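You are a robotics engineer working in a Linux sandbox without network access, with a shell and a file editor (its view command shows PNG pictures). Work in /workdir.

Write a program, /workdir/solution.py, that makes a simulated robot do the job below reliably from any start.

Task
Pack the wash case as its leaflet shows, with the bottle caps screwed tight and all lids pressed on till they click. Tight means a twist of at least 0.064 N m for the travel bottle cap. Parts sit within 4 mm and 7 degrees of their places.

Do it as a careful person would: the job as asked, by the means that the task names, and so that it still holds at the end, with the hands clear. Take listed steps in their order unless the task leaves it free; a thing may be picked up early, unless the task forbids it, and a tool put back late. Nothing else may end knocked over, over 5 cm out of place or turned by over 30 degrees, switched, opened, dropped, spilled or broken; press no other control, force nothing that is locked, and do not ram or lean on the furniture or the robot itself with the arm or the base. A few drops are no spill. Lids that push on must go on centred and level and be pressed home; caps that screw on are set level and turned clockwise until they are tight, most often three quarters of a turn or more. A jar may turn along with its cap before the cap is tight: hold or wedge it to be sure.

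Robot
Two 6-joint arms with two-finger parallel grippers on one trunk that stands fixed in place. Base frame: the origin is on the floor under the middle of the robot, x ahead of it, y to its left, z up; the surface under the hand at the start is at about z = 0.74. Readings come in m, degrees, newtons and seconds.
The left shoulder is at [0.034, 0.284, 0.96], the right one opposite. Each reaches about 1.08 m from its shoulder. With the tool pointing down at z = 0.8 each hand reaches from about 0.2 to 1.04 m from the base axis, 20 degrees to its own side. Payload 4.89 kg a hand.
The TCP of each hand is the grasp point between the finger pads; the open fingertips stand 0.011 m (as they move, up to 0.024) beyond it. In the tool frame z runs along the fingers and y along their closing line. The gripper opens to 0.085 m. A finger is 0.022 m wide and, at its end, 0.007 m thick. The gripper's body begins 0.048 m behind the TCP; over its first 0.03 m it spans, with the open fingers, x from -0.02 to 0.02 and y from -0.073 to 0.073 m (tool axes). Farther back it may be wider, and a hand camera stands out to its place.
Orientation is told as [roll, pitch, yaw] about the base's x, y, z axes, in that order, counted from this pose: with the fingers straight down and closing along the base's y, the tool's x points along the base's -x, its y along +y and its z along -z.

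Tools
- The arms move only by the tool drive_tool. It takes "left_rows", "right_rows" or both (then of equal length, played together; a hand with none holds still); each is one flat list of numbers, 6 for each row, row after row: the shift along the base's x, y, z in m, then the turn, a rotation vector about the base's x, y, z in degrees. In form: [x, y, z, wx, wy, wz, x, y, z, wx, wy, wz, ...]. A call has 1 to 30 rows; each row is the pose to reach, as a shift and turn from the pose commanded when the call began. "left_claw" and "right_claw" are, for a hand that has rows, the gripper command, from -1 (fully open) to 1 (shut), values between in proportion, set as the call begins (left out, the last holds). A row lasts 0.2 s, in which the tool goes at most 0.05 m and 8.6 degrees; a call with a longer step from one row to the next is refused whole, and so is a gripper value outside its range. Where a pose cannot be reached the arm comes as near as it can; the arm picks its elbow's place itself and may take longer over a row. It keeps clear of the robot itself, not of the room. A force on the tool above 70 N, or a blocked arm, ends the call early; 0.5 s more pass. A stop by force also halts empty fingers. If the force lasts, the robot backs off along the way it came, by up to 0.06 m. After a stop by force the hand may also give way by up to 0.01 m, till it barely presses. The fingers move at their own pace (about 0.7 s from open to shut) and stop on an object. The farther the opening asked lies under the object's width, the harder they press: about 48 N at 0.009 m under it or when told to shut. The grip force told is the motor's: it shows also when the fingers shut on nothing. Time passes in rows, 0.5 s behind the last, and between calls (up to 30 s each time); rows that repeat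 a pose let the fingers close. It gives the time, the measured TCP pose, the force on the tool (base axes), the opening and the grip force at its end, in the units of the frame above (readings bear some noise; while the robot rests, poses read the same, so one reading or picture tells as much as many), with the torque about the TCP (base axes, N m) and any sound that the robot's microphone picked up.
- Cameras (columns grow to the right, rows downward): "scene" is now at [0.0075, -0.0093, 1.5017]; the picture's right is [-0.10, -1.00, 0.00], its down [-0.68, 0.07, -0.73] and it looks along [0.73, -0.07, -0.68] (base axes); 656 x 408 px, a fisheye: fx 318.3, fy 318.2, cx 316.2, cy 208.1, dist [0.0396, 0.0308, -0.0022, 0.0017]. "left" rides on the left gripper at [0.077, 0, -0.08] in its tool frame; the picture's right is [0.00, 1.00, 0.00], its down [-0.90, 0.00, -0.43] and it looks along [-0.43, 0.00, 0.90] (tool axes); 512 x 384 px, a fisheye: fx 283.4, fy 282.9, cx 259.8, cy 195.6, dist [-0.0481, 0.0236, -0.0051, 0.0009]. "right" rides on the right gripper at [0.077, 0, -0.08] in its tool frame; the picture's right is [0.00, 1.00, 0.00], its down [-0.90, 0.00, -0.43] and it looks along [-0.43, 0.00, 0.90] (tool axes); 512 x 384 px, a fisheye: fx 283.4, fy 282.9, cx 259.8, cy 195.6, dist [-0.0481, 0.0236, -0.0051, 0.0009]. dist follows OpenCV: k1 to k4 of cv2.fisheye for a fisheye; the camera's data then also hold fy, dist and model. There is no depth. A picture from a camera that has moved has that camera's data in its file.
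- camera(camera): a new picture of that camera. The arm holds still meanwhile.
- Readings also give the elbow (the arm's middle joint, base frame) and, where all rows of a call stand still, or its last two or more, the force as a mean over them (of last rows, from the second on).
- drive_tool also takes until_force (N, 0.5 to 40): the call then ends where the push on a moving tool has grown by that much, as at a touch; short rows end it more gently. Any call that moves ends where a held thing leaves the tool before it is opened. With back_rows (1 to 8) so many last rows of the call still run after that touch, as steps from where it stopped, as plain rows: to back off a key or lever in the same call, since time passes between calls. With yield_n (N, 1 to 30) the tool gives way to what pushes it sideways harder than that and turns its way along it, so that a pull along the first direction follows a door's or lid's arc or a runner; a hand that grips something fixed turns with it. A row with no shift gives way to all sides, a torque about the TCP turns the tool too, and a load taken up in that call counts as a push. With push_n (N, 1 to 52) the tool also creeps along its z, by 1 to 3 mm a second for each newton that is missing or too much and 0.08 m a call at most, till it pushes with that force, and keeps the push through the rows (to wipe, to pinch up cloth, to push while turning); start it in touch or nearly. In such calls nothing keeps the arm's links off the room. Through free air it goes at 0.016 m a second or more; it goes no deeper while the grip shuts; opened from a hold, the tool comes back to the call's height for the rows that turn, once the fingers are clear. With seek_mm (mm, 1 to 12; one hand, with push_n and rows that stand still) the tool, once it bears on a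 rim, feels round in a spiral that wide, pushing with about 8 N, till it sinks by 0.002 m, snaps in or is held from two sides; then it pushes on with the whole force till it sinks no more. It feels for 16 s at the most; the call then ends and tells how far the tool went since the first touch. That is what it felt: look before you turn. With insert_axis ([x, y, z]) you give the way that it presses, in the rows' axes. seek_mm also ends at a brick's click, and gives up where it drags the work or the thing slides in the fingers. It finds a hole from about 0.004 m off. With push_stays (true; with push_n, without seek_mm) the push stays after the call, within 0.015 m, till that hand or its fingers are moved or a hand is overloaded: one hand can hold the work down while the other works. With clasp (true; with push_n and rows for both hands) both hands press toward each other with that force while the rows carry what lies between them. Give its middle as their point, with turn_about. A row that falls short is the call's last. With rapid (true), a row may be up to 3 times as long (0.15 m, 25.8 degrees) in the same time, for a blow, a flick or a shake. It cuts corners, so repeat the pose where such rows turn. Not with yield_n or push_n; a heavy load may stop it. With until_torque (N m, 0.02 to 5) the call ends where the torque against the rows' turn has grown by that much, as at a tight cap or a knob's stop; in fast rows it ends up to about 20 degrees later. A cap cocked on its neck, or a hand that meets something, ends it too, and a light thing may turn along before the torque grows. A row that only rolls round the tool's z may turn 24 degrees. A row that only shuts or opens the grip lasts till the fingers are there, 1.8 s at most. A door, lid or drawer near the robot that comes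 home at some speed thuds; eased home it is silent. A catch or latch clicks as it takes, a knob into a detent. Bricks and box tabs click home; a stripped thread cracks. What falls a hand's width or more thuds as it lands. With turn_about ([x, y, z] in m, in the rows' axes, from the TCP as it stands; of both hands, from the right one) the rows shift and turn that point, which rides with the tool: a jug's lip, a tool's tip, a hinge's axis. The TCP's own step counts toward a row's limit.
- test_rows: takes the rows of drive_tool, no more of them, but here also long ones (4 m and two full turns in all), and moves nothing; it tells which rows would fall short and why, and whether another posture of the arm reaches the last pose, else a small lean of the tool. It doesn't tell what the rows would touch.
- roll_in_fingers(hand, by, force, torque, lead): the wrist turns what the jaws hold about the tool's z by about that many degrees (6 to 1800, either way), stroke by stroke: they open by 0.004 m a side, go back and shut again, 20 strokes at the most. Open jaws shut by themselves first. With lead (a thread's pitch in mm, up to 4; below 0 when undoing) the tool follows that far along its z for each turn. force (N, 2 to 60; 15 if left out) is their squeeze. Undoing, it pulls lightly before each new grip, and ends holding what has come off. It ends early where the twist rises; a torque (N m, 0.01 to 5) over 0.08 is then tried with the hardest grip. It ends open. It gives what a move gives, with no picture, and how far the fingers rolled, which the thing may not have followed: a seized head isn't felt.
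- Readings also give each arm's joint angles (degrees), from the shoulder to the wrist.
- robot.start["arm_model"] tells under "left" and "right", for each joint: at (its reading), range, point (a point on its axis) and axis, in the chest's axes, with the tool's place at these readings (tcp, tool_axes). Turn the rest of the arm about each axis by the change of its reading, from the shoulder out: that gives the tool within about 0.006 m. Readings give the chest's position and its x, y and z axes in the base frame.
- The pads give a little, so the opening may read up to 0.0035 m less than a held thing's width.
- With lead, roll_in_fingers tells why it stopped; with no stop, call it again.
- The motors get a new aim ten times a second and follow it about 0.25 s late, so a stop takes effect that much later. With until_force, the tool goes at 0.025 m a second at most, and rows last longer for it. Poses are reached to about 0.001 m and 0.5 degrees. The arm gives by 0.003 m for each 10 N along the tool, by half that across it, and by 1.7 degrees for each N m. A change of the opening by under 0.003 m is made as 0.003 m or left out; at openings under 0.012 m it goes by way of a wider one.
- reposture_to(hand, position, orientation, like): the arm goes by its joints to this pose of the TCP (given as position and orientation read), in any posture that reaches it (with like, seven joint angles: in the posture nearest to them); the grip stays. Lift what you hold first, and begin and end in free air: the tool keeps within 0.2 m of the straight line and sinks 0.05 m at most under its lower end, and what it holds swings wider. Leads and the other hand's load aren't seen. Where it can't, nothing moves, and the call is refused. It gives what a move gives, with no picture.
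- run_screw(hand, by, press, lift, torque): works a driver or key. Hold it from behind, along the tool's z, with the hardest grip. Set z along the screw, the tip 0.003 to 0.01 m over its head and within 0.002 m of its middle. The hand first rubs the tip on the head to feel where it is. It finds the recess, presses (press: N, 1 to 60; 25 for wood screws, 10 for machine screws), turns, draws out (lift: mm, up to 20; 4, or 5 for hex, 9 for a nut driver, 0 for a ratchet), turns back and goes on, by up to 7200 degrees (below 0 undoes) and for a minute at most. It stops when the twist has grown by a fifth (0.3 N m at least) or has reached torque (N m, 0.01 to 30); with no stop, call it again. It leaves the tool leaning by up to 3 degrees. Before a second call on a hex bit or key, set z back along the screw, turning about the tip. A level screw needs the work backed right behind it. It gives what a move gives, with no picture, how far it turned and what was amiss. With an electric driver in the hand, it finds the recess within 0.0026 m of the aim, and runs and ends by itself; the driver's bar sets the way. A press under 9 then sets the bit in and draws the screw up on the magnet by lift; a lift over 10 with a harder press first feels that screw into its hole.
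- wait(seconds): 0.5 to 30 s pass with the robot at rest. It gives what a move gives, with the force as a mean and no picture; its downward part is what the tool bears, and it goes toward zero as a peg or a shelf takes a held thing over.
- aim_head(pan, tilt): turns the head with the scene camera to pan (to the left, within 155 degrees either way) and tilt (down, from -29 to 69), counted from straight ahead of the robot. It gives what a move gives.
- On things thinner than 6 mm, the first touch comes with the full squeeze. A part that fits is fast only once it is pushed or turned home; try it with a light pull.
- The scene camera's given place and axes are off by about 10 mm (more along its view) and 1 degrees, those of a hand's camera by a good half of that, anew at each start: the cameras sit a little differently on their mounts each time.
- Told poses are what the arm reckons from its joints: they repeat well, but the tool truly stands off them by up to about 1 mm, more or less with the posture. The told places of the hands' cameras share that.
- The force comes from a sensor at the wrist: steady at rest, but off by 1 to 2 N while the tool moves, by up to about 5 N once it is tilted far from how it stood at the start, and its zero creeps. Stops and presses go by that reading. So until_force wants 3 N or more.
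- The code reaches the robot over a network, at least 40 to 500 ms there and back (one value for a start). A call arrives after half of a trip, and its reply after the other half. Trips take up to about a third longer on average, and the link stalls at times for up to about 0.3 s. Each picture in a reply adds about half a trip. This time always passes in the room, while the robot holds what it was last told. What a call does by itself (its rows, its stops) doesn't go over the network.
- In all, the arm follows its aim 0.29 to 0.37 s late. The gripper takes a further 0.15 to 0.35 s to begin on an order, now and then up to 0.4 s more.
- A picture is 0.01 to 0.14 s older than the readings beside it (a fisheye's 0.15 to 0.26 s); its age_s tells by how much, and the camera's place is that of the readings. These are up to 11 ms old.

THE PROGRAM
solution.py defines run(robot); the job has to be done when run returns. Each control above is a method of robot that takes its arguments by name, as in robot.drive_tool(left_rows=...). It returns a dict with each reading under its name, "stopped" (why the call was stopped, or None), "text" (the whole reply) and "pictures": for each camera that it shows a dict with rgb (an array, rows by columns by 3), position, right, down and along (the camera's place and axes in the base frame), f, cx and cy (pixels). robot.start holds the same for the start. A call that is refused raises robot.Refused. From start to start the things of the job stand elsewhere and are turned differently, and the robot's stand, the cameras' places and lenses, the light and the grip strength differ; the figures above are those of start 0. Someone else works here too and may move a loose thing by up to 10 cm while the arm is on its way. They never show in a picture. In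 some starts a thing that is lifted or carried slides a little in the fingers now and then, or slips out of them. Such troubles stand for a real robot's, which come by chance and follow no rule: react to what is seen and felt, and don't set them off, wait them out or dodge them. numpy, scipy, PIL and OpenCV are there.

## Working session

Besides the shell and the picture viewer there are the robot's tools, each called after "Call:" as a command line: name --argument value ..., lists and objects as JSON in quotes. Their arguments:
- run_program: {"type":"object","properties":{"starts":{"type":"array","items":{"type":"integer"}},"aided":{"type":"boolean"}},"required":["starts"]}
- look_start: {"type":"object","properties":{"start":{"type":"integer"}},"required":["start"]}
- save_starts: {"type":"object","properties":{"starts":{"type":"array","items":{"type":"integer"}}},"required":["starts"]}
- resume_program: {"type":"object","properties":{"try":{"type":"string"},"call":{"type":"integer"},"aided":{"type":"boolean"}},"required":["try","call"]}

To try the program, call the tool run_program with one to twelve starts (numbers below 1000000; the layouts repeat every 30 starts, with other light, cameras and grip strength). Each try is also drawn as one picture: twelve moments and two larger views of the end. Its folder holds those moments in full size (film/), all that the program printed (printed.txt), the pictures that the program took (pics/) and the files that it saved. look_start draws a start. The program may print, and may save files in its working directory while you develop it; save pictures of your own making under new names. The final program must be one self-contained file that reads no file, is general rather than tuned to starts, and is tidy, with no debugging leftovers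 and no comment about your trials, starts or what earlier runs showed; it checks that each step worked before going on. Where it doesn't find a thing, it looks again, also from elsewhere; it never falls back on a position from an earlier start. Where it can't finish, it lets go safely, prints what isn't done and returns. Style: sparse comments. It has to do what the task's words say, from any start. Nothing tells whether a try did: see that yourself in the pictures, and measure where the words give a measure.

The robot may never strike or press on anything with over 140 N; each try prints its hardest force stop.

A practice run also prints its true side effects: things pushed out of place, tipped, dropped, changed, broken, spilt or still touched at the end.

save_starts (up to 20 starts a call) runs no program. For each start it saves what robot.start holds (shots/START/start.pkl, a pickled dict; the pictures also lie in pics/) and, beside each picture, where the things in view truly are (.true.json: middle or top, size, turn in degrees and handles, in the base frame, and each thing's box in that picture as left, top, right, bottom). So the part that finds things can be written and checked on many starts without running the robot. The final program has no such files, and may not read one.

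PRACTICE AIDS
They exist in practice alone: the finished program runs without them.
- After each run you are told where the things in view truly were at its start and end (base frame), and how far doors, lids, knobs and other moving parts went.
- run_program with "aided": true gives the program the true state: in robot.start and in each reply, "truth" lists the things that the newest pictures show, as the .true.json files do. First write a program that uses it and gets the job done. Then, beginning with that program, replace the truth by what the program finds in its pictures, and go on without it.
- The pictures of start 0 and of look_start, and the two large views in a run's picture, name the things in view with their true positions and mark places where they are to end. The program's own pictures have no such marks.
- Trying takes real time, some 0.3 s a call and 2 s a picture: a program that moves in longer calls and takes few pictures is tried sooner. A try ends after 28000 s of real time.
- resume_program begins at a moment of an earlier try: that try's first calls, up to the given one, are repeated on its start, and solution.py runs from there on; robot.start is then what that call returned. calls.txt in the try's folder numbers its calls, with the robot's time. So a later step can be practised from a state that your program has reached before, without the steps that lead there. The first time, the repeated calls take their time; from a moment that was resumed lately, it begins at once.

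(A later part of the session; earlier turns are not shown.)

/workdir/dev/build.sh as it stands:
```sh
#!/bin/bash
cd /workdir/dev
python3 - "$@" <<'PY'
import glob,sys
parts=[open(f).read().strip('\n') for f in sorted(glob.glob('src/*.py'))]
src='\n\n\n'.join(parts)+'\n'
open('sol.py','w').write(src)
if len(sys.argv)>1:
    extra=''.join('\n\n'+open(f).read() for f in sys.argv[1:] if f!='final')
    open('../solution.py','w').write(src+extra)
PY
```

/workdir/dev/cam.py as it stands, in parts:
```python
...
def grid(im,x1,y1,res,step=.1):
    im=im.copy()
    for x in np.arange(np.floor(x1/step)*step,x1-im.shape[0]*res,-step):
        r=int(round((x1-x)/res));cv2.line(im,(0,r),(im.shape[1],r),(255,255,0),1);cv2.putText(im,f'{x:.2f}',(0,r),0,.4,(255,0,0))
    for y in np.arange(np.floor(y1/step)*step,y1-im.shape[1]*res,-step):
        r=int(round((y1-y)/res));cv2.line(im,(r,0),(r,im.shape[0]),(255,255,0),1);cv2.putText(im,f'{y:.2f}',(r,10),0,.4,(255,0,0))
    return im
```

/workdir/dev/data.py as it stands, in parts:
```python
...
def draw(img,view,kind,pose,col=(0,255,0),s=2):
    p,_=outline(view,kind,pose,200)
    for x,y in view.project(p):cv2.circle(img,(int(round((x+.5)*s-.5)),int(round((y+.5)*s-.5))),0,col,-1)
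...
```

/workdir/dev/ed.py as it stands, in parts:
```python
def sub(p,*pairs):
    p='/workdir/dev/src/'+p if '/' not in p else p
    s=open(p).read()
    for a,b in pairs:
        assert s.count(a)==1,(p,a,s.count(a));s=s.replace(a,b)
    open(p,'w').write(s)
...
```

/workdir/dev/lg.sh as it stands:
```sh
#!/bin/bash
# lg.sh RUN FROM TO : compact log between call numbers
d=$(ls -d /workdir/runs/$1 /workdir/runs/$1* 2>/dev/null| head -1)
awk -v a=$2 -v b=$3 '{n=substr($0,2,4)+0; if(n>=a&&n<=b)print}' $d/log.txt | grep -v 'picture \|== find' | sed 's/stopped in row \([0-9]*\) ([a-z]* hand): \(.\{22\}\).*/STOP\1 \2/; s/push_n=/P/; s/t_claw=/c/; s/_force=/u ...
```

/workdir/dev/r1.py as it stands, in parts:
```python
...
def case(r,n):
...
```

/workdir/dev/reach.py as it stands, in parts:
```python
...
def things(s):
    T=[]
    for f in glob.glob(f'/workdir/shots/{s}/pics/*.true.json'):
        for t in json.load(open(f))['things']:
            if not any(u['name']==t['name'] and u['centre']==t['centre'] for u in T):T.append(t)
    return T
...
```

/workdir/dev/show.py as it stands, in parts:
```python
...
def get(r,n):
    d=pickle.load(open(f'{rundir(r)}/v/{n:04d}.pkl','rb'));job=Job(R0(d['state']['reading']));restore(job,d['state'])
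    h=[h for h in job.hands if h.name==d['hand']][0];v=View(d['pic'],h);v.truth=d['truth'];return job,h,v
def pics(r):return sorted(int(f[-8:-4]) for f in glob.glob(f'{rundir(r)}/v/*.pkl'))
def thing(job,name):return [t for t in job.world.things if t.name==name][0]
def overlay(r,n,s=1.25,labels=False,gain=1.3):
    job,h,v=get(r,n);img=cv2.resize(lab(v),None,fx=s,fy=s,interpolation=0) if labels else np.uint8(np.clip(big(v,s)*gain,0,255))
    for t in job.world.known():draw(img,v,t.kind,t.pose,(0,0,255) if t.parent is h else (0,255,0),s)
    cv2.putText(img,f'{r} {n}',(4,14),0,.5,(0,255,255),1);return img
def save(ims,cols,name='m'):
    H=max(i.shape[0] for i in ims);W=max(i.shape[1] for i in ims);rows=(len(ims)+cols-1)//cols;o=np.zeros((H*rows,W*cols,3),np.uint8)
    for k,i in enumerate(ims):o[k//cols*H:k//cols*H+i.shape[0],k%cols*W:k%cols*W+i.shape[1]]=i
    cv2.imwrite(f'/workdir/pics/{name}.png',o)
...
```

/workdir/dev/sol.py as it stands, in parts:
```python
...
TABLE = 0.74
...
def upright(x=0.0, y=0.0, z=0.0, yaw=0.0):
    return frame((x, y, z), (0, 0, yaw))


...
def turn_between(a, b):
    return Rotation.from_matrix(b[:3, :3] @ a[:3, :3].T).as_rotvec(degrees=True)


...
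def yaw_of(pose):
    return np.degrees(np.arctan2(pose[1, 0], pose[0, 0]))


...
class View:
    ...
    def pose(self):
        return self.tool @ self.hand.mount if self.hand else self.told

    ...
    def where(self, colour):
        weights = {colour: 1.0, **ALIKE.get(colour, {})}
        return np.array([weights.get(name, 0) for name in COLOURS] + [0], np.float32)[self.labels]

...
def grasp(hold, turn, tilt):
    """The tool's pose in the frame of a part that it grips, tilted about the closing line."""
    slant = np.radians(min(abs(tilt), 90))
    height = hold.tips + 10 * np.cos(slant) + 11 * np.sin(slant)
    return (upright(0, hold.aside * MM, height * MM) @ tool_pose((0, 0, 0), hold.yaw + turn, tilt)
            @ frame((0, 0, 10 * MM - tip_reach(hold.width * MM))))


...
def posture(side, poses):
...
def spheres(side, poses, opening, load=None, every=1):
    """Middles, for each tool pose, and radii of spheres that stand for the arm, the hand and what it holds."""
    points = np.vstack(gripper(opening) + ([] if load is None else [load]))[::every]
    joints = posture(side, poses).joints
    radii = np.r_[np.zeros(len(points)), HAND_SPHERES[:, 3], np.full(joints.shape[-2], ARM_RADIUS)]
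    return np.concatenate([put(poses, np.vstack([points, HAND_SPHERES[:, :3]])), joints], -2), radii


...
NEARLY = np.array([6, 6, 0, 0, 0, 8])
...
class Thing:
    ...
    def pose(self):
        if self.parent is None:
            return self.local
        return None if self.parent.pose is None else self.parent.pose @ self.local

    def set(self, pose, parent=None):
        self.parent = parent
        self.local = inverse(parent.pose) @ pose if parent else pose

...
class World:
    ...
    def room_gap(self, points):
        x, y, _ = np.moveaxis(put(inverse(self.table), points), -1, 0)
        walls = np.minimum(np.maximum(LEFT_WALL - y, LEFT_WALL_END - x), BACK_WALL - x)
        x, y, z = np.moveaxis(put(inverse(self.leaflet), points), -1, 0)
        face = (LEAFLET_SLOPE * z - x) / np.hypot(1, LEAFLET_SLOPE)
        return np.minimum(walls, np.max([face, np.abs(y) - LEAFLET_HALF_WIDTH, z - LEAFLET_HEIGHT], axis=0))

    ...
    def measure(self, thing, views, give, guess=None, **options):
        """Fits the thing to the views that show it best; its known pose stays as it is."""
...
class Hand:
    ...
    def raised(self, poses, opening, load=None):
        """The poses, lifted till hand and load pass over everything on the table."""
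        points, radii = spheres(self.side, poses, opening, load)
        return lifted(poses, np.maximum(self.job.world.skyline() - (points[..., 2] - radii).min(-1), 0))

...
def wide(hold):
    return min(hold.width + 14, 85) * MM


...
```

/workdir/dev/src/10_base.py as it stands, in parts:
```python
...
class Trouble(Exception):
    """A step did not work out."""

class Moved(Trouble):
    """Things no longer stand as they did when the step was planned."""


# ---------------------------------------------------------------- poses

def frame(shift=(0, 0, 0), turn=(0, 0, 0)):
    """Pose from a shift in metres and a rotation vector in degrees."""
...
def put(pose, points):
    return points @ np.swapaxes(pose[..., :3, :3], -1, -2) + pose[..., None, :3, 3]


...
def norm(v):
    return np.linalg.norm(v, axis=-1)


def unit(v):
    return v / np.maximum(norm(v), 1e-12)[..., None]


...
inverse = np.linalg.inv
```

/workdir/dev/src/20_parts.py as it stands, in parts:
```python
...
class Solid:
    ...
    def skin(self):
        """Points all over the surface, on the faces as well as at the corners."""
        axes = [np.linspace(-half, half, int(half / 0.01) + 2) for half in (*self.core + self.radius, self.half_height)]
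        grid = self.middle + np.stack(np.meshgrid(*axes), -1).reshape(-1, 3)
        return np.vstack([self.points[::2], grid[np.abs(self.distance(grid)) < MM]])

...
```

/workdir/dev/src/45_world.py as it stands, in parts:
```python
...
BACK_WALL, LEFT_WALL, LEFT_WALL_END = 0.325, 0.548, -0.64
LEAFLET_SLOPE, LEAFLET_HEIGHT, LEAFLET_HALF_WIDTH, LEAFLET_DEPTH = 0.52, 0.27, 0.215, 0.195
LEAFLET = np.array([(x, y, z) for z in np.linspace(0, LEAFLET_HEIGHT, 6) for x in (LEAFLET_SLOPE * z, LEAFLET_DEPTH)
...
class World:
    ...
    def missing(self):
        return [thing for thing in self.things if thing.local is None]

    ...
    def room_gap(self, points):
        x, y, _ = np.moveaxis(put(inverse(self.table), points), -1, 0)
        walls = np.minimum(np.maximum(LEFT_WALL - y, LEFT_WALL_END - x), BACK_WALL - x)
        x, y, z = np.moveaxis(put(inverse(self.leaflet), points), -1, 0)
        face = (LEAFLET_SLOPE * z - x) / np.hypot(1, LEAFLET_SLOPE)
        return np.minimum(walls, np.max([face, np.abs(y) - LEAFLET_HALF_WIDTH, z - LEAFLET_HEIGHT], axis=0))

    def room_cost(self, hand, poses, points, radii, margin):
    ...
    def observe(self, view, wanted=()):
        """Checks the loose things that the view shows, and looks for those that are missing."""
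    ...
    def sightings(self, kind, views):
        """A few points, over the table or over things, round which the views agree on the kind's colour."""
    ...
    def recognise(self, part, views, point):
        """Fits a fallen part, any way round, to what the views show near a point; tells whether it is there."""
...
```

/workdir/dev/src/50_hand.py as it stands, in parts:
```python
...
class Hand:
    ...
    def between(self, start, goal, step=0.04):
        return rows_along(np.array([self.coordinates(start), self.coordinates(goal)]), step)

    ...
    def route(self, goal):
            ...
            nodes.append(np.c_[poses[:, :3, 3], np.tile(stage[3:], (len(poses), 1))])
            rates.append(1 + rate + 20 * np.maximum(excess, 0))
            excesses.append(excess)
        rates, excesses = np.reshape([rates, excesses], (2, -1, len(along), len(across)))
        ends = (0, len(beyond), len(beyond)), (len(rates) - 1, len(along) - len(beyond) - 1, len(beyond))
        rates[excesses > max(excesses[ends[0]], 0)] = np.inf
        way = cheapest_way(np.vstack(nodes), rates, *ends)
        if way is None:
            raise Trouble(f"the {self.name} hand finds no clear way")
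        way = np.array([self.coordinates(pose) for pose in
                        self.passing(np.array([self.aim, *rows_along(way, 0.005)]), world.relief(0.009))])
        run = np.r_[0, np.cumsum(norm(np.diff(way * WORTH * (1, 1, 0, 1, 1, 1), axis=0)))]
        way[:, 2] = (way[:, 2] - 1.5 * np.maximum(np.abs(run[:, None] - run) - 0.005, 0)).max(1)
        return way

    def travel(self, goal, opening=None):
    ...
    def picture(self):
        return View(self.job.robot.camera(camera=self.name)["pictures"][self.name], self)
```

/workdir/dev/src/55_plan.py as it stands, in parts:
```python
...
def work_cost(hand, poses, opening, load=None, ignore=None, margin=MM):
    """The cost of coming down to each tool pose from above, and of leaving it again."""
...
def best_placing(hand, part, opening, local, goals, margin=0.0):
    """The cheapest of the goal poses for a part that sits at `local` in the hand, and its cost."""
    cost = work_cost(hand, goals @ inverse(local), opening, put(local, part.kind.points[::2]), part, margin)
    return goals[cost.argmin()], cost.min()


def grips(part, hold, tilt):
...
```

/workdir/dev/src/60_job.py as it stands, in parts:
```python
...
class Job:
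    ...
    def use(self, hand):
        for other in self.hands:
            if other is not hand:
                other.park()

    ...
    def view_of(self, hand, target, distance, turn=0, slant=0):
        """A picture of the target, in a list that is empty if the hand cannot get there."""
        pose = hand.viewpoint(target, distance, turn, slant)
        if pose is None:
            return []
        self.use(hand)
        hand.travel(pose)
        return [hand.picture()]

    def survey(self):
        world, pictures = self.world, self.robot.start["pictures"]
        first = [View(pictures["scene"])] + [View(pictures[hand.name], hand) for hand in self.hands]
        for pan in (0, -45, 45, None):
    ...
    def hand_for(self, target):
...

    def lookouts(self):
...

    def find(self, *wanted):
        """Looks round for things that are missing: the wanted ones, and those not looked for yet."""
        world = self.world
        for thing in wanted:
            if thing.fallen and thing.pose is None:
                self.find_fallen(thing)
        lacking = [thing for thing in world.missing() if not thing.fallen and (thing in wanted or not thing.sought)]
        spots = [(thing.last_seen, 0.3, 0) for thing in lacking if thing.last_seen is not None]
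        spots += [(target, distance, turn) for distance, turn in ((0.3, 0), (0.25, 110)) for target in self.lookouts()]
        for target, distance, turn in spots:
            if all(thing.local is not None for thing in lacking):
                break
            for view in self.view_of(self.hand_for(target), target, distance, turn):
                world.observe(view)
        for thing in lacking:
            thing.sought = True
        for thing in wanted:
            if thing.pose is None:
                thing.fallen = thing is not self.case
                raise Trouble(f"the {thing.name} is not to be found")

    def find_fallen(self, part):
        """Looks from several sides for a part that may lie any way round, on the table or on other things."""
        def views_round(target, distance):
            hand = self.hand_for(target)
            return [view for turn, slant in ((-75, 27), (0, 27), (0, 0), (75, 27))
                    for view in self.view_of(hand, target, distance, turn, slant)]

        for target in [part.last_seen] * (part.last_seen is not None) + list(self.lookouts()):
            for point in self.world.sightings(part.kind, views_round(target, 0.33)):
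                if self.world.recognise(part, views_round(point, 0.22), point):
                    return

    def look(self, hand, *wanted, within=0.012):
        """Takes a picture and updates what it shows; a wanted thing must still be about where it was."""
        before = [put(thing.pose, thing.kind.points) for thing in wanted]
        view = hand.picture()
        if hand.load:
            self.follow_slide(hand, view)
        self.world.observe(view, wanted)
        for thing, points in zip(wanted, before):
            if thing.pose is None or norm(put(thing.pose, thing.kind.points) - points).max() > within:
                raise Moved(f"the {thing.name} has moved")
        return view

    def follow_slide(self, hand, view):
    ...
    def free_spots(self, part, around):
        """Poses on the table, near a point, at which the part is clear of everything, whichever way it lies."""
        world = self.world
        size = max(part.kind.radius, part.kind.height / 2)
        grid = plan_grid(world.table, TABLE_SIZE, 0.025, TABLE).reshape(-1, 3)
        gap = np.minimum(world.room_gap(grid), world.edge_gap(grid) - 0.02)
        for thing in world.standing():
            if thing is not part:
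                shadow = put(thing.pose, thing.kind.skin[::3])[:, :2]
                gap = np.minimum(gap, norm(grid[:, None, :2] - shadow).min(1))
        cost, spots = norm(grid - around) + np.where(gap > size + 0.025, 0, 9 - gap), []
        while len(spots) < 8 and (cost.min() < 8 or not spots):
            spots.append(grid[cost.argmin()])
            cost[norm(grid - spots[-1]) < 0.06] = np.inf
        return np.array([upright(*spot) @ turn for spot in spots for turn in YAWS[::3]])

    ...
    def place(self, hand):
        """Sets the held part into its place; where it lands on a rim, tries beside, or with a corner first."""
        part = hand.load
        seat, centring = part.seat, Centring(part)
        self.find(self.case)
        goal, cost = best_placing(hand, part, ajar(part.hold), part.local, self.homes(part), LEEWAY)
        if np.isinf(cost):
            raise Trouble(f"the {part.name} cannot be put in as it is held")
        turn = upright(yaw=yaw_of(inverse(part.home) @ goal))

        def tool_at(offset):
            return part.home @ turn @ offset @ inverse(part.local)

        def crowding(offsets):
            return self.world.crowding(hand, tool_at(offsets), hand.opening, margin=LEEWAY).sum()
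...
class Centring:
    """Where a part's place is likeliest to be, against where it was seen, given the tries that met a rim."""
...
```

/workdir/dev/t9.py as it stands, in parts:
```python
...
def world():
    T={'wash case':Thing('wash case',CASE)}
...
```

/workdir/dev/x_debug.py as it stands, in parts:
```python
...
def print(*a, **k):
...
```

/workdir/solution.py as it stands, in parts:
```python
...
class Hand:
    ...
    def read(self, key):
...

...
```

```bash
cd /workdir/dev; ./lg.sh 031_start26 225 275 'errs' | cut -c1-170 | head -70; cat show.py ed.py
```

```text
226 l n10 d[109.29 -16.62 23.65] w[3.98 26.7 -0.02] -> p [825.3 304. 1128.] o [0.1 0. -8.4] F [-0.3 -0.4 0.2] T [0.06, -0.03, -0.01] g27.9/0 
228 l n18 d[-47.84 -94.86 -23.59] w[13.99 -25.39 73.46] -> p [778.1 209.4 1104.7] o [0. -27.2 66.1] F [-1.1 -0.1 0.] T [0.04, -0.14, -0.16] g27.9/0 
230 l n19 d[-79.36 127.47 -205.07] w[-0.01 0.07 -110.51] -> p [697.7 336.7 899.3] o [0. -27.2 -44.3] F [0.3 -0.8 1.] T [0.12, 0.12, 0.02] g27.9/0 
232 l n10 d[-9.18 -18.64 0.07] w[0.03 0.05 35.03] -> p [689.4 318.8 900.] o [0. -27. -8.9] F [-0.2 -0.3 0.3] T [0.07, 0.03, -0.02] g27.9/0 
234 l n9 d[63.52 -10.52 1.06] w[4.3 26.66 -0.09] -> p [752.1 307.8 901.3] o [0. 0.1 -9.] F [-0.6 -0.1 0.4] T [0.02, -0.07, -0.02] g27.9/0 
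236 l n18 d[-43.43 -26.93 -1.38] w[13.77 -25.55 73.46] -> p [709.4 281.1 899.6] o [-0.1 -27. 65.7] F [-0.7 -0.3 -0.2] T [0.1, -0.07, -0.09] g27.9/0 
237 RECOGNISE shampoo bottle True [0.72 0.31 0.77] views 4 lean 90 err [-0.59 0.59 0.14] parent False truth [0.717, 0.311, 0.758] 90
237 == stage shampoo bottle
237 == pick shampoo bottle left Hold(width=21, tips=72.5, yaw=0.0, aside=0.0, cost=4) lean 60 rest 0 cost 15.5
238 l n14 d[-45.54 29.5 -4.] w[5.68 0.04 -69.57] c0.176 -> p [663.2 310.5 895.8] o [5.5 -29.7 -6.5] F [-0.1 -0.8 0.] T [0.14, 0.01, -0.01] g34.7/0 
240 l n1 d[0.12 -0.03 0.] w[-0.06 0.03 2.65] -> p [663.2 310.3 895.9] o [5.4 -29.7 -3.9] F [-0.3 -0.9 0.1] T [0.16, 0.0, -0.02] g34.7/0 
241 l n18 d[0.12 0.04 -79.91] w[-0.03 0.03 -2.57] uf7 -> p [663.4 310.4 815.8] o [5.4 -29.6 -6.3] F [-0.6 -0.6 0.5] T [0.13, -0.01, -0.03] g34.7/0 
242 fit shower gel bottle's cap give6 11/11=0.69 move [1.97 -1.12 0.] [0. 0. 0.]
242 fit day cream pot give6 21/25=0.70 move [0.87 1.01 0.] [0. 0. 0.]
243 l n1 d[0.87 -0.08 0.] w[-0.04 -0. 2.56] -> p [664.3 310.1 815.8] o [5.4 -29.6 -4.] F [-0.8 -0.8 -0.1] T [0.13, -0.08, 0.02] g34.7/0 
244 l n12 d[0.27 3.67 -45.07] w[-0.04 -0. -2.55] uf7 -> p [664.7 314.1 770.8] o [5.1 -29.5 -6.3] F [-0.6 -0.4 0.2] T [0.11, -0.02, -0.01] g34.7/0 
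245 fit night cream pot give6 26/26=0.84 move [1.45 -0.9 0.] [0. 0. 0.]
245 PRINT the shampoo bottle has moved; trying again
245 == stage shampoo bottle
245 == pick shampoo bottle left Hold(width=36, tips=20, yaw=0.0, aside=0.0, cost=3) lean 60 rest 0 cost 14.6
246 l n7 d[0. 0. 124.76] w[-0. -0. 2.58] -> p [664.8 313.8 895.3] o [5.1 -29.4 -3.8] F [-0.9 -0.5 -0.1] T [0.09, -0.1, -0.06] g34.7/0 
247 l n9 d[60.25 2.04 -0.71] w[-9.93 0.27 -1.68] c-0.176 -> p [725.2 316.1 894.7] o [-6.5 -29.4 0.4] F [-0.2 -0.6 0.5] T [0.12, 0.06, -0.01] g50.0/0 
248 PRINT something stands in the way of the shampoo bottle; trying again
248 == stage shampoo bottle
248 == pick shampoo bottle left Hold(width=21, tips=72.5, yaw=0.0, aside=0.0, cost=4) lean 60 rest 0 cost 15.5
249 l n8 d[-61.27 -5.52 0.82] w[10.05 -0.64 -0.97] c0.176 -> p [663.8 310.2 895.4] o [5.4 -29.7 -6.4] F [-0.1 -1. 0.4] T [0.15, 0.01, -0.02] g34.7/0 
251 l n1 d[0.15 -0.06 0.] w[-0.03 0.03 2.64] -> p [663.8 309.9 895.2] o [5.4 -29.7 -3.8] F [-0.2 -0.9 0.3] T [0.15, -0.01, -0.01] g34.7/0 
252 l n18 d[0.03 0.13 -79.62] w[-0.03 0.03 -2.62] uf7 -> p [663.9 310.7 815.6] o [5.4 -29.6 -6.2] F [-0.5 -0.8 0.7] T [0.11, 0.03, -0.01] g34.7/0 
253 fit shower gel bottle's cap give6 13/13=0.72 move [1.81 -1.06 0.] [0. 0. 0.]
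253 fit day cream pot give6 22/24=0.76 move [0.6 1.19 0.] [0. 0. 0.]
254 l n1 d[0.46 -0.19 0.] w[-0.04 -0. 2.65] -> p [664.9 310.8 815.7] o [5.4 -29.6 -3.7] F [-0.1 -0.3 0.5] T [0.05, 0.05, -0.04] g34.7/0 
255 l n12 d[0.07 3.44 -45.] w[-0.04 -0. -2.61] uf7 -> p [664.6 314.2 771.] o [4.9 -29.5 -6.1] F [-0.1 -0.9 0.3] T [0.14, 0.05, 0.01] g34.7/0 
256 fit night cream pot give6 27/28=0.82 move [1.19 -0.37 0.] [0. 0. 0.]
256 PRINT the shampoo bottle has moved; trying again
256 == stage shampoo bottle
256 == pick shampoo bottle left Hold(width=36, tips=20, yaw=0.0, aside=0.0, cost=3) lean 60 rest 0 cost 14.6
257 l n7 d[0. 0. 124.63] w[0. 0. 2.55] -> p [664.6 313.6 895.] o [4.9 -29.5 -3.6] F [-0.4 -1.2 -0.1] T [0.2, -0.05, 0.02] g34.7/0 
258 l n9 d[60.08 2.43 -0.57] w[-9.84 0.32 -2.14] c-0.176 -> p [724.5 316.1 894.6] o [-6.3 -29.5 -0.3] F [0. -0.4 0.3] T [0.09, 0.08, -0.01] g50.0/0 
259 fit shower gel bottle give6 0/1=0.00 move [0. -0. 0.] [0. 0. 0.]
259 PRINT something stands in the way of the shampoo bottle; trying again
259 == stage shampoo bottle
259 == pick shampoo bottle left Hold(width=21, tips=72.5, yaw=0.0, aside=0.0, cost=4) lean 60 rest 0 cost 15.5
260 l n9 d[-61.08 -5.61 0.85] w[10. -0.64 -0.46] c0.176 -> p [663.4 310.6 895.7] o [5.3 -29.8 -6.4] F [-0.1 -0.7 0.2] T [0.12, 0.04, -0.01] g34.7/0 
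262 l n1 d[0.33 -0.21 0.] w[-0. 0.06 2.68] -> p [663.4 310.3 895.8] o [5.2 -29.8 -3.7] F [-0.4 -0.6 -0.3] T [0.1, -0.06, -0.04] g34.7/0 
263 l n18 d[0.13 0.03 -79.86] w[0.02 0.05 -2.6] uf7 -> p [663.8 310.6 816.] o [5.2 -29.8 -6.2] F [-0.6 -0.6 0.4] T [0.1, -0.02, -0.02] g34.7/0 
264 fit shower gel bottle's cap give6 12/12=0.71 move [2.37 -1.6 0.] [0. 0. 0.]
264 fit day cream pot give6 21/24=0.72 move [1.27 0.67 0.] [0. 0. 0.]
265 l n1 d[0.83 -0.04 0.] w[0.02 0.05 2.53] -> p [664.8 310.1 816.2] o [5.2 -29.8 -3.6] F [-0.7 -0.7 0.] T [0.12, -0.04, 0.0] g34.7/0 
266 l n12 d[0.19 3.69 -45.23] w[0.02 0.05 -2.64] uf7 -> p [665.3 314. 770.1] o [5.3 -29.7 -6.4] F [-0.4 -0.5 0.9] T [0.11, 0.02, -0.03] g34.7/0 
267 fit night cream pot give6 26/26=0.84 move [0.96 -0.57 0.] [0. 0. 0.]
267 PRINT the shampoo bottle has moved; trying again
267 == stage shampoo bottle
267 == pick shampoo bottle left Hold(width=36, tips=20, yaw=0.0, aside=0.0, cost=3) lean 60 rest 0 cost 17.1
268 l n7 d[0. 0. 125.03] w[0. 0. 2.61] -> p [664.6 313.7 894.9] o [5.2 -29.6 -3.7] F [-0.4 -0.7 0.] T [0.11, -0.02, -0.04] g34.7/0 
269 l n13 d[59.54 13.86 4.19] w[-19.98 0.78 -2.03] c-0.176 -> p [724.2 328.3 899.8] o [-17.8 -28.7 5.4] F [-0.1 -0.9 1.2] T [0.16, 0.12, 0.02] g50.0/0 
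270 fit shower gel bottle give6 3/3=0.38 move [1.47 -0.14 0.] [0. 0. 0.]
271 l n2 d[-6.2 0.84 0.] w[0.05 0.05 -9.08] -> p [718.4 328.6 899.8] o [-17.7 -28.3 -3.8] F [0.8 -0.5 0.9] T [0.13, 0.19, -0.03] g50.0/0 
272 l n19 d[-0.07 0.05 -79.87] w[0.02 -0.07 8.68] uf7 -> p [718.6 328.5 819.7] o [-17.7 -28.3 5.] F [0.1 -0.6 0.8] T [0.12, 0.09, 0.01] g50.0/0 
274 l n2 d[0.12 -0.2 0.] w[0.02 -0.07 -8.68] -> p [718.1 328.7 819.7] o [-17.2 -28.4 -4.] F [0.2 -0.8 0.8] T [0.14, 0.12, 0.0] g50.0/0 
275 l n13 d[-0.73 -12.66 -45.69] w[-0.11 -0.04 8.65] uf7 -> p [717.5 315.7 773.9] o [-17.8 -28.4 5.] F [0.3 -0.7 0.7] T [0.13, 0.12, 0.0] g50.0/0 
from data import *
import copy,time
exec(open('/workdir/dev/x_debug.py').read().split('def tname')[1].split('def terr')[0].join(['def tname','']))
src=open('/workdir/dev/x_debug.py').read()
exec(src[src.index('def restore'):src.index('def wrap_method')])
class R0:
    class Refused(Exception):pass
    def __init__(s,r):s.start=dict(r,pictures={k:dict(position=[0,0,0],right=[1,0,0],down=[0,1,0],along=[0,0,1]) for k in('left','right')})
NOM=frame((.077,0,-.08),(-20.0,-20.0,88.37))
_restore=restore
def restore(job,s):
    _restore(job,s)
    for h,d in zip(job.hands,s['hands']):
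        if 'told_mount' not in d:h.mount=NOM@h.mount
def rundir(r):return sorted(glob.glob(f'/workdir/runs/{r}')+glob.glob(f'/workdir/runs/{r}_*'))[0]
def get(r,n):
    d=pickle.load(open(f'{rundir(r)}/v/{n:04d}.pkl','rb'));job=Job(R0(d['state']['reading']));restore(job,d['state'])
    h=[h for h in job.hands if h.name==d['hand']][0];v=View(d['pic'],h);v.truth=d['truth'];return job,h,v
def pics(r):return sorted(int(f[-8:-4]) for f in glob.glob(f'{rundir(r)}/v/*.pkl'))
def thing(job,name):return [t for t in job.world.things if t.name==name][0]
def overlay(r,n,s=1.25,labels=False,gain=1.3):
    job,h,v=get(r,n);img=cv2.resize(lab(v),None,fx=s,fy=s,interpolation=0) if labels else np.uint8(np.clip(big(v,s)*gain,0,255))
    for t in job.world.known():draw(img,v,t.kind,t.pose,(0,0,255) if t.parent is h else (0,255,0),s)
    cv2.putText(img,f'{r} {n}',(4,14),0,.5,(0,255,255),1);return img
def save(ims,cols,name='m'):
    H=max(i.shape[0] for i in ims);W=max(i.shape[1] for i in ims);rows=(len(ims)+cols-1)//cols;o=np.zeros((H*rows,W*cols,3),np.uint8)
    for k,i in enumerate(ims):o[k//cols*H:k//cols*H+i.shape[0],k%cols*W:k%cols*W+i.shape[1]]=i
    cv2.imwrite(f'/workdir/pics/{name}.png',o)
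if __name__=='__main__':
    ims=[];r=None
    for a in sys.argv[1:]:
        if 'start' in a:r=a
        else:ims.append(overlay(r,int(a.rstrip('L')),1.25 if len(sys.argv)<7 else .9,a.endswith('L')))
    save(ims,2 if len(ims)<5 else 3)
def sub(p,*pairs):
    p='/workdir/dev/src/'+p if '/' not in p else p
    s=open(p).read()
    for a,b in pairs:
        assert s.count(a)==1,(p,a,s.count(a));s=s.replace(a,b)
    open(p,'w').write(s)
def between(p,a,b,new):
    p='/workdir/dev/src/'+p if '/' not in p else p
    s=open(p).read();assert s.count(a)==1,(a,s.count(a));i=s.index(a);j=s.index(b,i+1) if b else len(s)
    open(p,'w').write(s[:i]+new+s[j:])
```

```bash
cd /workdir/dev; cat > /tmp/a.py <<'E'
import sys; sys.path.insert(0,'/workdir/dev')
from show import *
ims=[]
for n in (242,245):
    job,h,v=get('031_start26',n);t=thing(job,'shampoo bottle')
    f=job.world.measure(t,[v],NEARLY,reach=8)
    print(n,f.matched,f.shown,(f.pose[:3,3]-t.pose[:3,3])*1e3,turn_between(t.pose,f.pose))
    im=overlay('031_start26',n,1.25);draw(im,v,t.kind,f.pose,(255,0,0),1.25);ims.append(im)
save(ims,2)
E
python3 /tmp/a.py
```

```text
242 80 90 [ 0.81  -0.116  0.   ] [ 0.    -0.    -0.016]
245 62 87 [ 7.032 -0.329  0.   ] [-0.    -0.     0.797]
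```

View /workdir/pics/m.png

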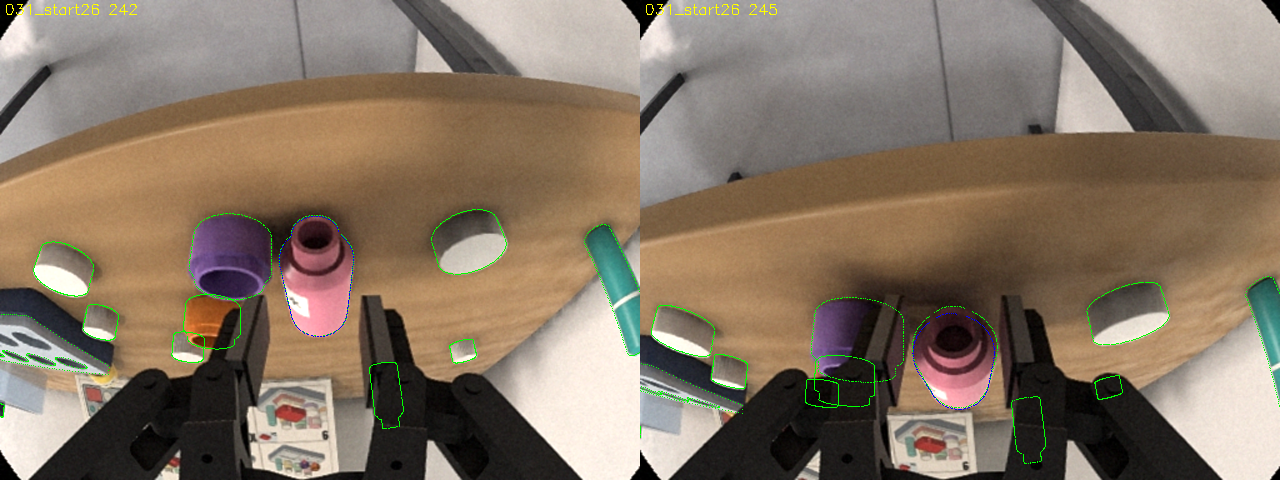

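```bash
cd /workdir/dev; cp -r src src_bak2; cat > /tmp/e.py <<'E'
import sys; sys.path.insert(0,'/workdir/dev')
from ed import *
sub('10_base.py',('''class Moved(Trouble):
    """Things no longer stand as they did when the step was planned."""
''','''class Moved(Trouble):
    """Things no longer stand as they did when the step was planned."""


class NoWay(Trouble):
    """There is no clear way to a pose; the hand has not set off."""
'''))
sub('50_hand.py',('raise Trouble(f"the {self.name} hand finds no clear way")','raise NoWay(f"the {self.name} hand finds no clear way")'))
sub('45_world.py',('0.52, 0.27, 0.215, 0.195','0.52, 0.27, 0.212, 0.195'),
('''        return np.minimum(walls, np.max([face, np.abs(y) - LEAFLET_HALF_WIDTH, z - LEAFLET_HEIGHT], axis=0))
''','''        side, front = np.abs(y) - LEAFLET_HALF_WIDTH, np.maximum(face, z - LEAFLET_HEIGHT)
        stand = np.hypot(np.maximum(side, 0), np.maximum(front, 0)) + np.minimum(np.maximum(side, front), 0)
        return np.minimum(walls, stand)
'''))
sub('55_plan.py',('''    cost = work_cost(hand, goals @ inverse(local), opening, put(local, part.kind.points[::2]), part, margin)
''','''    cost = work_cost(hand, goals @ inverse(local), opening, put(local, part.kind.points[::2]), part, margin)
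    # A lying part can best be stood up if its top points at the robot.
    cost += 10 * (norm(goals[:, :2, 2]) + goals[:, 0, 2])
'''))
sub('60_job.py',('''        self.use(hand)
        hand.travel(pose)
        return [hand.picture()]
''','''        self.use(hand)
        try:
            hand.travel(pose)
        except NoWay:
            return []
        return [hand.picture()]
'''),
('''        for thing, points in zip(wanted, before):
            if thing.pose is None or norm(put(thing.pose, thing.kind.points) - points).max() > within:
                raise Moved(f"the {thing.name} has moved")
''','''        for thing, points in zip(wanted, before):
            sight = unit(points - view.pose[:3, 3])
            if thing.pose is None or norm(np.cross(put(thing.pose, thing.kind.points) - points, sight)).max() > within:
                raise Moved(f"the {thing.name} has moved")
'''),
('''            if thing is not part:
                shadow = put(thing.pose, thing.kind.skin[::3])[:, :2]
                gap = np.minimum(gap, norm(grid[:, None, :2] - shadow).min(1))
        cost, spots = norm(grid - around) + np.where(gap > size + 0.025, 0, 9 - gap), []
''','''            shadow = put(thing.pose, thing.kind.skin[::3])[:, :2]
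            gap = np.minimum(gap, norm(grid[:, None, :2] - shadow).min(1))
        cost, spots = norm(grid - around) - 2 * np.minimum(gap, 0.1) + np.where(gap > size + 0.025, 0, 9 - gap), []
'''))
between('60_job.py','    def find(self, *wanted):','    def look(self, hand','''    def find(self, *wanted):
        """Looks round for things that are missing: the wanted ones, and those not looked for yet."""
        for thing in wanted:
            thing.sought = False
        for _ in self.world.things:
            thing = next((thing for thing in self.world.missing() if not thing.sought), None)
            if thing is None:
                break
            if not thing.fallen:
                self.find_upright(thing)
            if thing.local is None and thing is not self.case:
                thing.fallen = True
                self.find_fallen(thing)
            thing.sought = True
        for thing in wanted:
            if thing.pose is None:
                raise Trouble(f"the {thing.name} is not to be found")

    def find_upright(self, thing):
        spots = [(thing.last_seen, 0.3, 0)] * (thing.last_seen is not None)
        spots += [(target, distance, turn) for distance, turn in ((0.3, 0), (0.25, 110)) for target in self.lookouts()]
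        for target, distance, turn in spots:
            for view in self.view_of(self.hand_for(target), target, distance, turn):
                self.world.observe(view)
            if thing.local is not None:
                return

    def find_fallen(self, part):
        """Looks from several sides for a part that may lie any way round, on the table or on other things."""
        def views_round(target, distance):
            hand = self.hand_for(target)
            return [view for turn, slant in ((-75, 27), (0, 27), (0, 0), (75, 27))
                    for view in self.view_of(hand, target, distance, turn, slant)]

        for target in [part.last_seen] * (part.last_seen is not None) + list(self.lookouts()):
            for point in self.world.sightings(part.kind, views_round(target, 0.33)):
                views = views_round(point, 0.22)
                if self.world.recognise(part, views, point):
                    self.world.observe(max(views, key=lambda view: -view.pose[2, 2]))
                    return

''')
E
python3 /tmp/e.py; ./build.sh; python3 t11.py 17 20; grep -n "last_seen" src/*.py | cut -c1-150
```

```text
17  l24 l24 l12 l30[r0:320] r0[r0:330] l24[r0:330] l6 day cream pot:NONE r-6 r24[r6] r6[r-6] r18b r-12 r-12c[r-12] r12[r6] 7
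20  l18 l36c l6 l18[r0:330] l6[r0:330] l0[l0:330] l0 l30 l0 l12[l12] l0[l0] l6c l0 r0b[r0] r0[r0] 6
src/45_world.py:74:        self.parent = self.local = self.last_seen = self.hold = self.rest = self.imprint = None
src/45_world.py:90:        self.last_seen = self.middle if self.pose is not None else self.last_seen
src/60_job.py:112:        spots = [(thing.last_seen, 0.3, 0)] * (thing.last_seen is not None)
src/60_job.py:127:        for target in [part.last_seen] * (part.last_seen is not None) + list(self.lookouts()):
src/60_job.py:202:        part.last_seen, part.rest = part.middle, grip.rest
src/60_job.py:316:            self.set_down(part.parent, self.free_spots(part, part.last_seen))
src/60_job.py:324:                self.set_down(hand, self.free_spots(part, part.last_seen))
src/60_job.py:434:                    self.set_down(hand, self.free_spots(hand.load, hand.load.last_seen))
```

```bash
cd /workdir/dev; cat > /tmp/e.py <<'E'
import sys; sys.path.insert(0,'/workdir/dev')
from ed import *
sub('60_job.py',('''        seat, centring = part.seat, Centring(part)
        self.find(self.case)
''','''        seat, centring = part.seat, Centring(part)
        if self.case.pose is None:
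            self.find(self.case)
'''))
E
python3 /tmp/e.py; ./build.sh final; python3 -c "import ast;ast.parse(open('../solution.py').read())"; tail -5 ../solution.py
```

```text
        print(f"Stopped: {trouble}.")
    if job.world.leaflet is not None:
        job.finish()
    left = [part.name for part in job.parts if not part.done]
    print("Not done: " + ", ".join(left) + "." if left else "The wash case is packed and shut.")
```

Call:
run_program --starts '[41,50]'

```text
start 41: the program ran to its end; ended at 1040 s after 502 calls; force stops 0; side effects: none; picture: runs/032_start41/film.png
truly, at the start (base frame, m): wash case middle [0.729, 0.014, 0.757], turned -19.0 degrees; shampoo bottle middle [0.885, 0.186, 0.781], turned -178.0 degrees; shower gel bottle middle [0.812, 0.177, 0.781], turned -172.0 degrees; conditioner bottle middle [0.901, 0.056, 0.781], turned 146.0 degrees; day cream pot middle [0.655, 0.438, 0.754], turned 96.0 degrees; night cream pot middle [0.782, 0.475, 0.754], turned -160.0 degrees; toothbrush tube middle [0.717, 0.171, 0.789], turned -120.0 degrees; travel soap dish middle [0.663, -0.177, 0.749], turned 126.0 degrees; guest soap middle [0.821, -0.169, 0.752], turned -42.0 degrees; travel bottle cap middle [0.856, 0.442, 0.75], turned 176.0 degrees; travel bottle cap middle [0.938, 0.263, 0.75], turned -116.0 degrees; travel bottle cap middle [0.909, 0.351, 0.75], turned 174.0 degrees; cream pot lid middle [0.632, 0.188, 0.748], turned -63.0 degrees; cream pot lid middle [0.693, 0.348, 0.748], turned 142.0 degrees; soap dish lid middle [0.634, -0.36, 0.751], turned 125.0 degrees; wash case lid middle [0.813, -0.386, 0.797], turned 97.0 degrees
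truly, at the end (base frame, m): wash case middle [0.73, 0.013, 0.757], turned -20.0 degrees; shampoo bottle middle [0.672, 0.068, 0.789], turned 160.0 degrees; shower gel bottle middle [0.721, 0.05, 0.789], turned 69.0 degrees; conditioner bottle middle [0.77, 0.032, 0.789], turned 138.0 degrees; day cream pot middle [0.65, 0.009, 0.779], turned 66.0 degrees; night cream pot middle [0.702, -0.01, 0.779], turned 130.0 degrees; toothbrush tube middle [0.815, 0.015, 0.794], turned -9.0 degrees; travel soap dish middle [0.77, -0.035, 0.775], turned -20.0 degrees; guest soap middle [0.768, -0.034, 0.783], turned -21.0 degrees; travel bottle cap middle [0.672, 0.068, 0.828], turned -25.0 degrees; travel bottle cap middle [0.77, 0.032, 0.828], turned -154.0 degrees; travel bottle cap middle [0.721, 0.05, 0.828], turned -45.0 degrees; cream pot lid middle [0.702, -0.01, 0.795], turned 147.0 degrees; cream pot lid middle [0.65, 0.009, 0.795], turned -117.0 degrees; soap dish lid middle [0.77, -0.035, 0.789], turned -21.0 degrees; wash case lid middle [0.73, 0.013, 0.821], turned -20.0 degrees
The wash case is packed and shut.

start 50: the program ran to its end; ended at 158 s after 59 calls; force stops 0; side effects: none; picture: runs/032_start50/film.png
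truly, at the start (base frame, m): wash case middle [0.809, -0.031, 0.757], turned -179.0 degrees; shampoo bottle middle [0.901, 0.105, 0.781], turned 41.0 degrees; shower gel bottle middle [1.084, 0.382, 0.781], turned -116.0 degrees; conditioner bottle middle [0.853, 0.454, 0.781], turned 147.0 degrees; day cream pot middle [0.792, 0.569, 0.754], turned -132.0 degrees; night cream pot middle [0.952, 0.388, 0.754], turned -93.0 degrees; toothbrush tube middle [0.663, 0.347, 0.789], turned -81.0 degrees; travel soap dish middle [0.627, -0.061, 0.749], turned -125.0 degrees; guest soap middle [0.636, -0.184, 0.752], turned 158.0 degrees; travel bottle cap middle [0.846, 0.267, 0.75], turned 39.0 degrees; travel bottle cap middle [0.762, 0.363, 0.75], turned -46.0 degrees; travel bottle cap middle [0.727, 0.188, 0.75], turned -33.0 degrees; cream pot lid middle [0.619, 0.232, 0.748], turned -14.0 degrees; cream pot lid middle [0.648, 0.105, 0.748], turned -92.0 degrees; soap dish lid middle [0.727, -0.328, 0.751], turned 72.0 degrees; wash case lid middle [0.913, -0.258, 0.797], turned -114.0 degrees
truly, at the end (base frame, m): wash case middle [0.809, -0.031, 0.757], turned -180.0 degrees; shampoo bottle middle [0.884, -0.063, 0.789], turned 41.0 degrees; shower gel bottle middle [1.084, 0.382, 0.781], turned -116.0 degrees; conditioner bottle middle [0.853, 0.454, 0.781], turned 147.0 degrees; day cream pot middle [0.792, 0.569, 0.754], turned -132.0 degrees; night cream pot middle [0.952, 0.388, 0.754], turned -93.0 degrees; toothbrush tube middle [0.663, 0.347, 0.789], turned -81.0 degrees; travel soap dish middle [0.627, -0.061, 0.749], turned -125.0 degrees; guest soap middle [0.636, -0.184, 0.752], turned 158.0 degrees; travel bottle cap middle [0.846, 0.267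, 0.75], turned 39.0 degrees; travel bottle cap middle [0.762, 0.363, 0.75], turned -46.0 degrees; travel bottle cap middle [0.727, 0.188, 0.75], turned -33.0 degrees; cream pot lid middle [0.619, 0.232, 0.748], turned -14.0 degrees; cream pot lid middle [0.648, 0.105, 0.748], turned -92.0 degrees; soap dish lid middle [0.727, -0.328, 0.751], turned 72.0 degrees; wash case lid middle [0.913, -0.258, 0.797], turned -114.0 degrees
the shower gel bottle cannot be gripped where it is; trying again
the shower gel bottle cannot be gripped where it is; trying again
the shower gel bottle cannot be gripped where it is; trying again
the shower gel bottle cannot be gripped where it is; trying again
the shower gel bottle cannot be gripped where it is; trying again
Stopped: the shower gel bottle cannot be gripped where it is.
Not done: shower gel bottle, conditioner bottle, shampoo bottle's cap, shower gel bottle's cap, conditioner bottle's cap, toothbrush tube, day cream pot, night cream pot, day cream pot's lid, night cream pot's lid, soap dish, soap, soap dish lid, wash case lid.
```

```bash
cd /workdir/dev; ls ../runs/032_start50 ../runs/032_start50/pics | head -60 | tr '\n' ' '; cat > /tmp/a.py <<'E'
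import sys; sys.path.insert(0,'/workdir/dev')
from show import *
print(pics('031_start20')[-12:])
job,h,v=get('031_start20',118);w=job.world;t=thing(job,'shower gel bottle')
if t.pose is None: t.set(upright(1.084,.382,TABLE))
print('table',w.table[:2,3],yaw_of(w.table),'leaflet',w.leaflet[:2,3],yaw_of(w.leaflet))
print('bottle in table',put(inverse(w.table),t.pose[None,:3,3]),'in leaflet',put(inverse(w.leaflet),t.pose[None,:3,3]))
h=job.hands[1]
for hold in t.kind.holds:
  for tilt in range(18,66,6):
    best=None
    for sgn in (1,-1):
      poses=t.pose@np.array([grasp(hold,yaw,sgn*tilt) for yaw in range(0,360,5)])
      P=posture(1,poses)
      pts,rad=spheres(1,poses,wide(hold))
      G=w.room_gap(pts)-rad;gap=G.min(1)
      ok=P.excess<0
      if ok.any():
        i=np.argmax(np.where(ok,gap,-9));
        hi=h.raised(poses[i:i+1],wide(hold));p2,r2=spheres(1,hi,wide(hold))
        print(hold.width,hold.tips,sgn*tilt,'yaw',5*i,'gap',round(gap[i]*1e3,1),'at',put(inverse(poses[i]),pts[i][G[i].argmin()][None])[0]*1e3,'bend',round(P.bend[i]),'raised gap',round((w.room_gap(p2)-r2).min()*1e3),'bend',round(posture(1,hi).bend[0]),'cost',work_cost(h,poses[i:i+1],wide(hold)))
E
python3 /tmp/a.py
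```

```text
../runs/032_start50: calls.txt film film.png pics printed.txt solution.py  ../runs/032_start50/pics: 000_left.json 000_left.png 000_right.json 000_right.png 000_scene.json 000_scene.png 004_right.json 004_right.png 006_right.json 006_right.png 009_right.json 009_right.png 012_right.json 012_right.png 015_right.json 015_right.png 018_right.json 018_right.png 022_left.json 022_left.png 025_left.json 025_left.png 028_left.json 028_left.png 031_left.json 031_left.png 034_left.json 034_left.png 037_left.json 037_left.png 040_left.json 040_left.png 042_left.json 042_left.png 046_left.json 046_left.png 050_left.json 050_left.png 052_left.json 052_left.png 055_left.json 055_left.png 065_left.json 065_left.png 068_left.json 068_left.png 070_left.json 070_left.png 073_left.json 073_left.png 075_left.json [95, 97, 100, 103, 105, 107, 115, 118, 120, 122, 124, 126]
table [0.876 0.106] 0.050000000000000155 leaflet [0.966 0.128] -2.95
bottle in table [[0.208 0.276 0.   ]] in leaflet [[0.105 0.26  0.   ]]
36 42 30 yaw 155 gap -3.3 at [ 15.     62.143 -45.574] bend 17 raised gap 8 bend 10 cost [inf]
36 42 -30 yaw 335 gap -3.3 at [-15.    -62.142 -45.574] bend 17 raised gap 8 bend 10 cost [inf]
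36 42 36 yaw 145 gap 5.4 at [ 16.     56.    -23.907] bend 21 raised gap 11 bend 18 cost [inf]
36 42 -36 yaw 325 gap 5.4 at [-16.    -56.    -23.907] bend 21 raised gap 11 bend 18 cost [inf]
36 42 42 yaw 150 gap 4.2 at [ 16.     56.    -23.907] bend 32 raised gap 11 bend 32 cost [inf]
36 42 -42 yaw 330 gap 4.2 at [-16.    -56.    -23.907] bend 32 raised gap 11 bend 32 cost [inf]
36 42 48 yaw 155 gap 2.6 at [ 16.     56.    -23.907] bend 39 raised gap 11 bend 40 cost [inf]
36 42 -48 yaw 335 gap 2.6 at [-16.    -56.    -23.907] bend 39 raised gap 11 bend 40 cost [inf]
36 42 54 yaw 155 gap 4.0 at [ 16.     56.    -23.907] bend 41 raised gap 7 bend 43 cost [inf]
36 42 -54 yaw 335 gap 4.0 at [-16.    -56.    -23.907] bend 41 raised gap 7 bend 43 cost [inf]
36 42 60 yaw 160 gap 1.7 at [ 16.     56.    -23.907] bend 43 raised gap 10 bend 47 cost [inf]
36 42 -60 yaw 340 gap 1.7 at [-16.    -56.    -23.907] bend 43 raised gap 10 bend 47 cost [inf]
36 20 30 yaw 155 gap -4.6 at [ 15.     66.285 -58.241] bend 17 raised gap 8 bend 10 cost [inf]
36 20 -30 yaw 335 gap -4.6 at [-15.    -66.285 -58.241] bend 17 raised gap 8 bend 10 cost [inf]
36 20 36 yaw 145 gap 5.4 at [ 16.     56.    -23.907] bend 21 raised gap 11 bend 18 cost [inf]
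36 20 -36 yaw 325 gap 5.4 at [-16.    -56.    -23.907] bend 21 raised gap 11 bend 18 cost [inf]
36 20 42 yaw 150 gap 4.2 at [ 16.     56.    -23.907] bend 32 raised gap 11 bend 32 cost [inf]
36 20 -42 yaw 330 gap 4.2 at [-16.    -56.    -23.907] bend 32 raised gap 11 bend 32 cost [inf]
36 20 48 yaw 155 gap 2.6 at [ 16.     56.    -23.907] bend 38 raised gap 11 bend 40 cost [inf]
36 20 -48 yaw 335 gap 2.6 at [-16.    -56.    -23.907] bend 38 raised gap 11 bend 40 cost [inf]
36 20 54 yaw 155 gap 4.0 at [ 16.     56.    -23.907] bend 40 raised gap 7 bend 43 cost [inf]
36 20 -54 yaw 335 gap 4.0 at [-16.    -56.    -23.907] bend 40 raised gap 7 bend 43 cost [inf]
36 20 60 yaw 160 gap 1.5 at [ 15.     62.142 -45.574] bend 42 raised gap 10 bend 47 cost [inf]
36 20 -60 yaw 340 gap 1.5 at [-15.    -62.142 -45.574] bend 42 raised gap 10 bend 47 cost [inf]
21 72.5 30 yaw 155 gap 4.8 at [ 16.     48.5   -21.766] bend 16 raised gap 11 bend 10 cost [inf]
21 72.5 -30 yaw 335 gap 4.8 at [-16.    -48.5   -21.766] bend 16 raised gap 11 bend 10 cost [inf]
21 72.5 36 yaw 145 gap 10.5 at [-154.758  -26.983 -299.452] bend 21 raised gap 10 bend 18 cost [8.287]
21 72.5 -36 yaw 325 gap 10.5 at [ 154.758   26.983 -299.452] bend 21 raised gap 10 bend 18 cost [13.815]
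21 72.5 42 yaw 150 gap 10.4 at [-149.711  -44.208 -302.102] bend 33 raised gap 10 bend 32 cost [7.691]
21 72.5 -42 yaw 330 gap 10.4 at [ 149.711   44.208 -302.102] bend 33 raised gap 10 bend 32 cost [14.696]
21 72.5 48 yaw 155 gap 9.3 at [ 16.     48.5   -21.766] bend 40 raised gap 14 bend 40 cost [7.883]
21 72.5 -48 yaw 335 gap 9.3 at [-16.    -48.5   -21.766] bend 40 raised gap 14 bend 40 cost [16.009]
21 72.5 54 yaw 160 gap 7.6 at [ 16.     48.5   -21.766] bend 45 raised gap 17 bend 45 cost [inf]
21 72.5 -54 yaw 340 gap 7.6 at [-16.    -48.5   -21.766] bend 45 raised gap 17 bend 45 cost [inf]
21 72.5 60 yaw 160 gap 8.6 at [ 16.     48.5   -21.766] bend 45 raised gap 15 bend 47 cost [inf]
21 72.5 -60 yaw 340 gap 8.6 at [-16.    -48.5   -21.766] bend 45 raised gap 15 bend 47 cost [inf]
```

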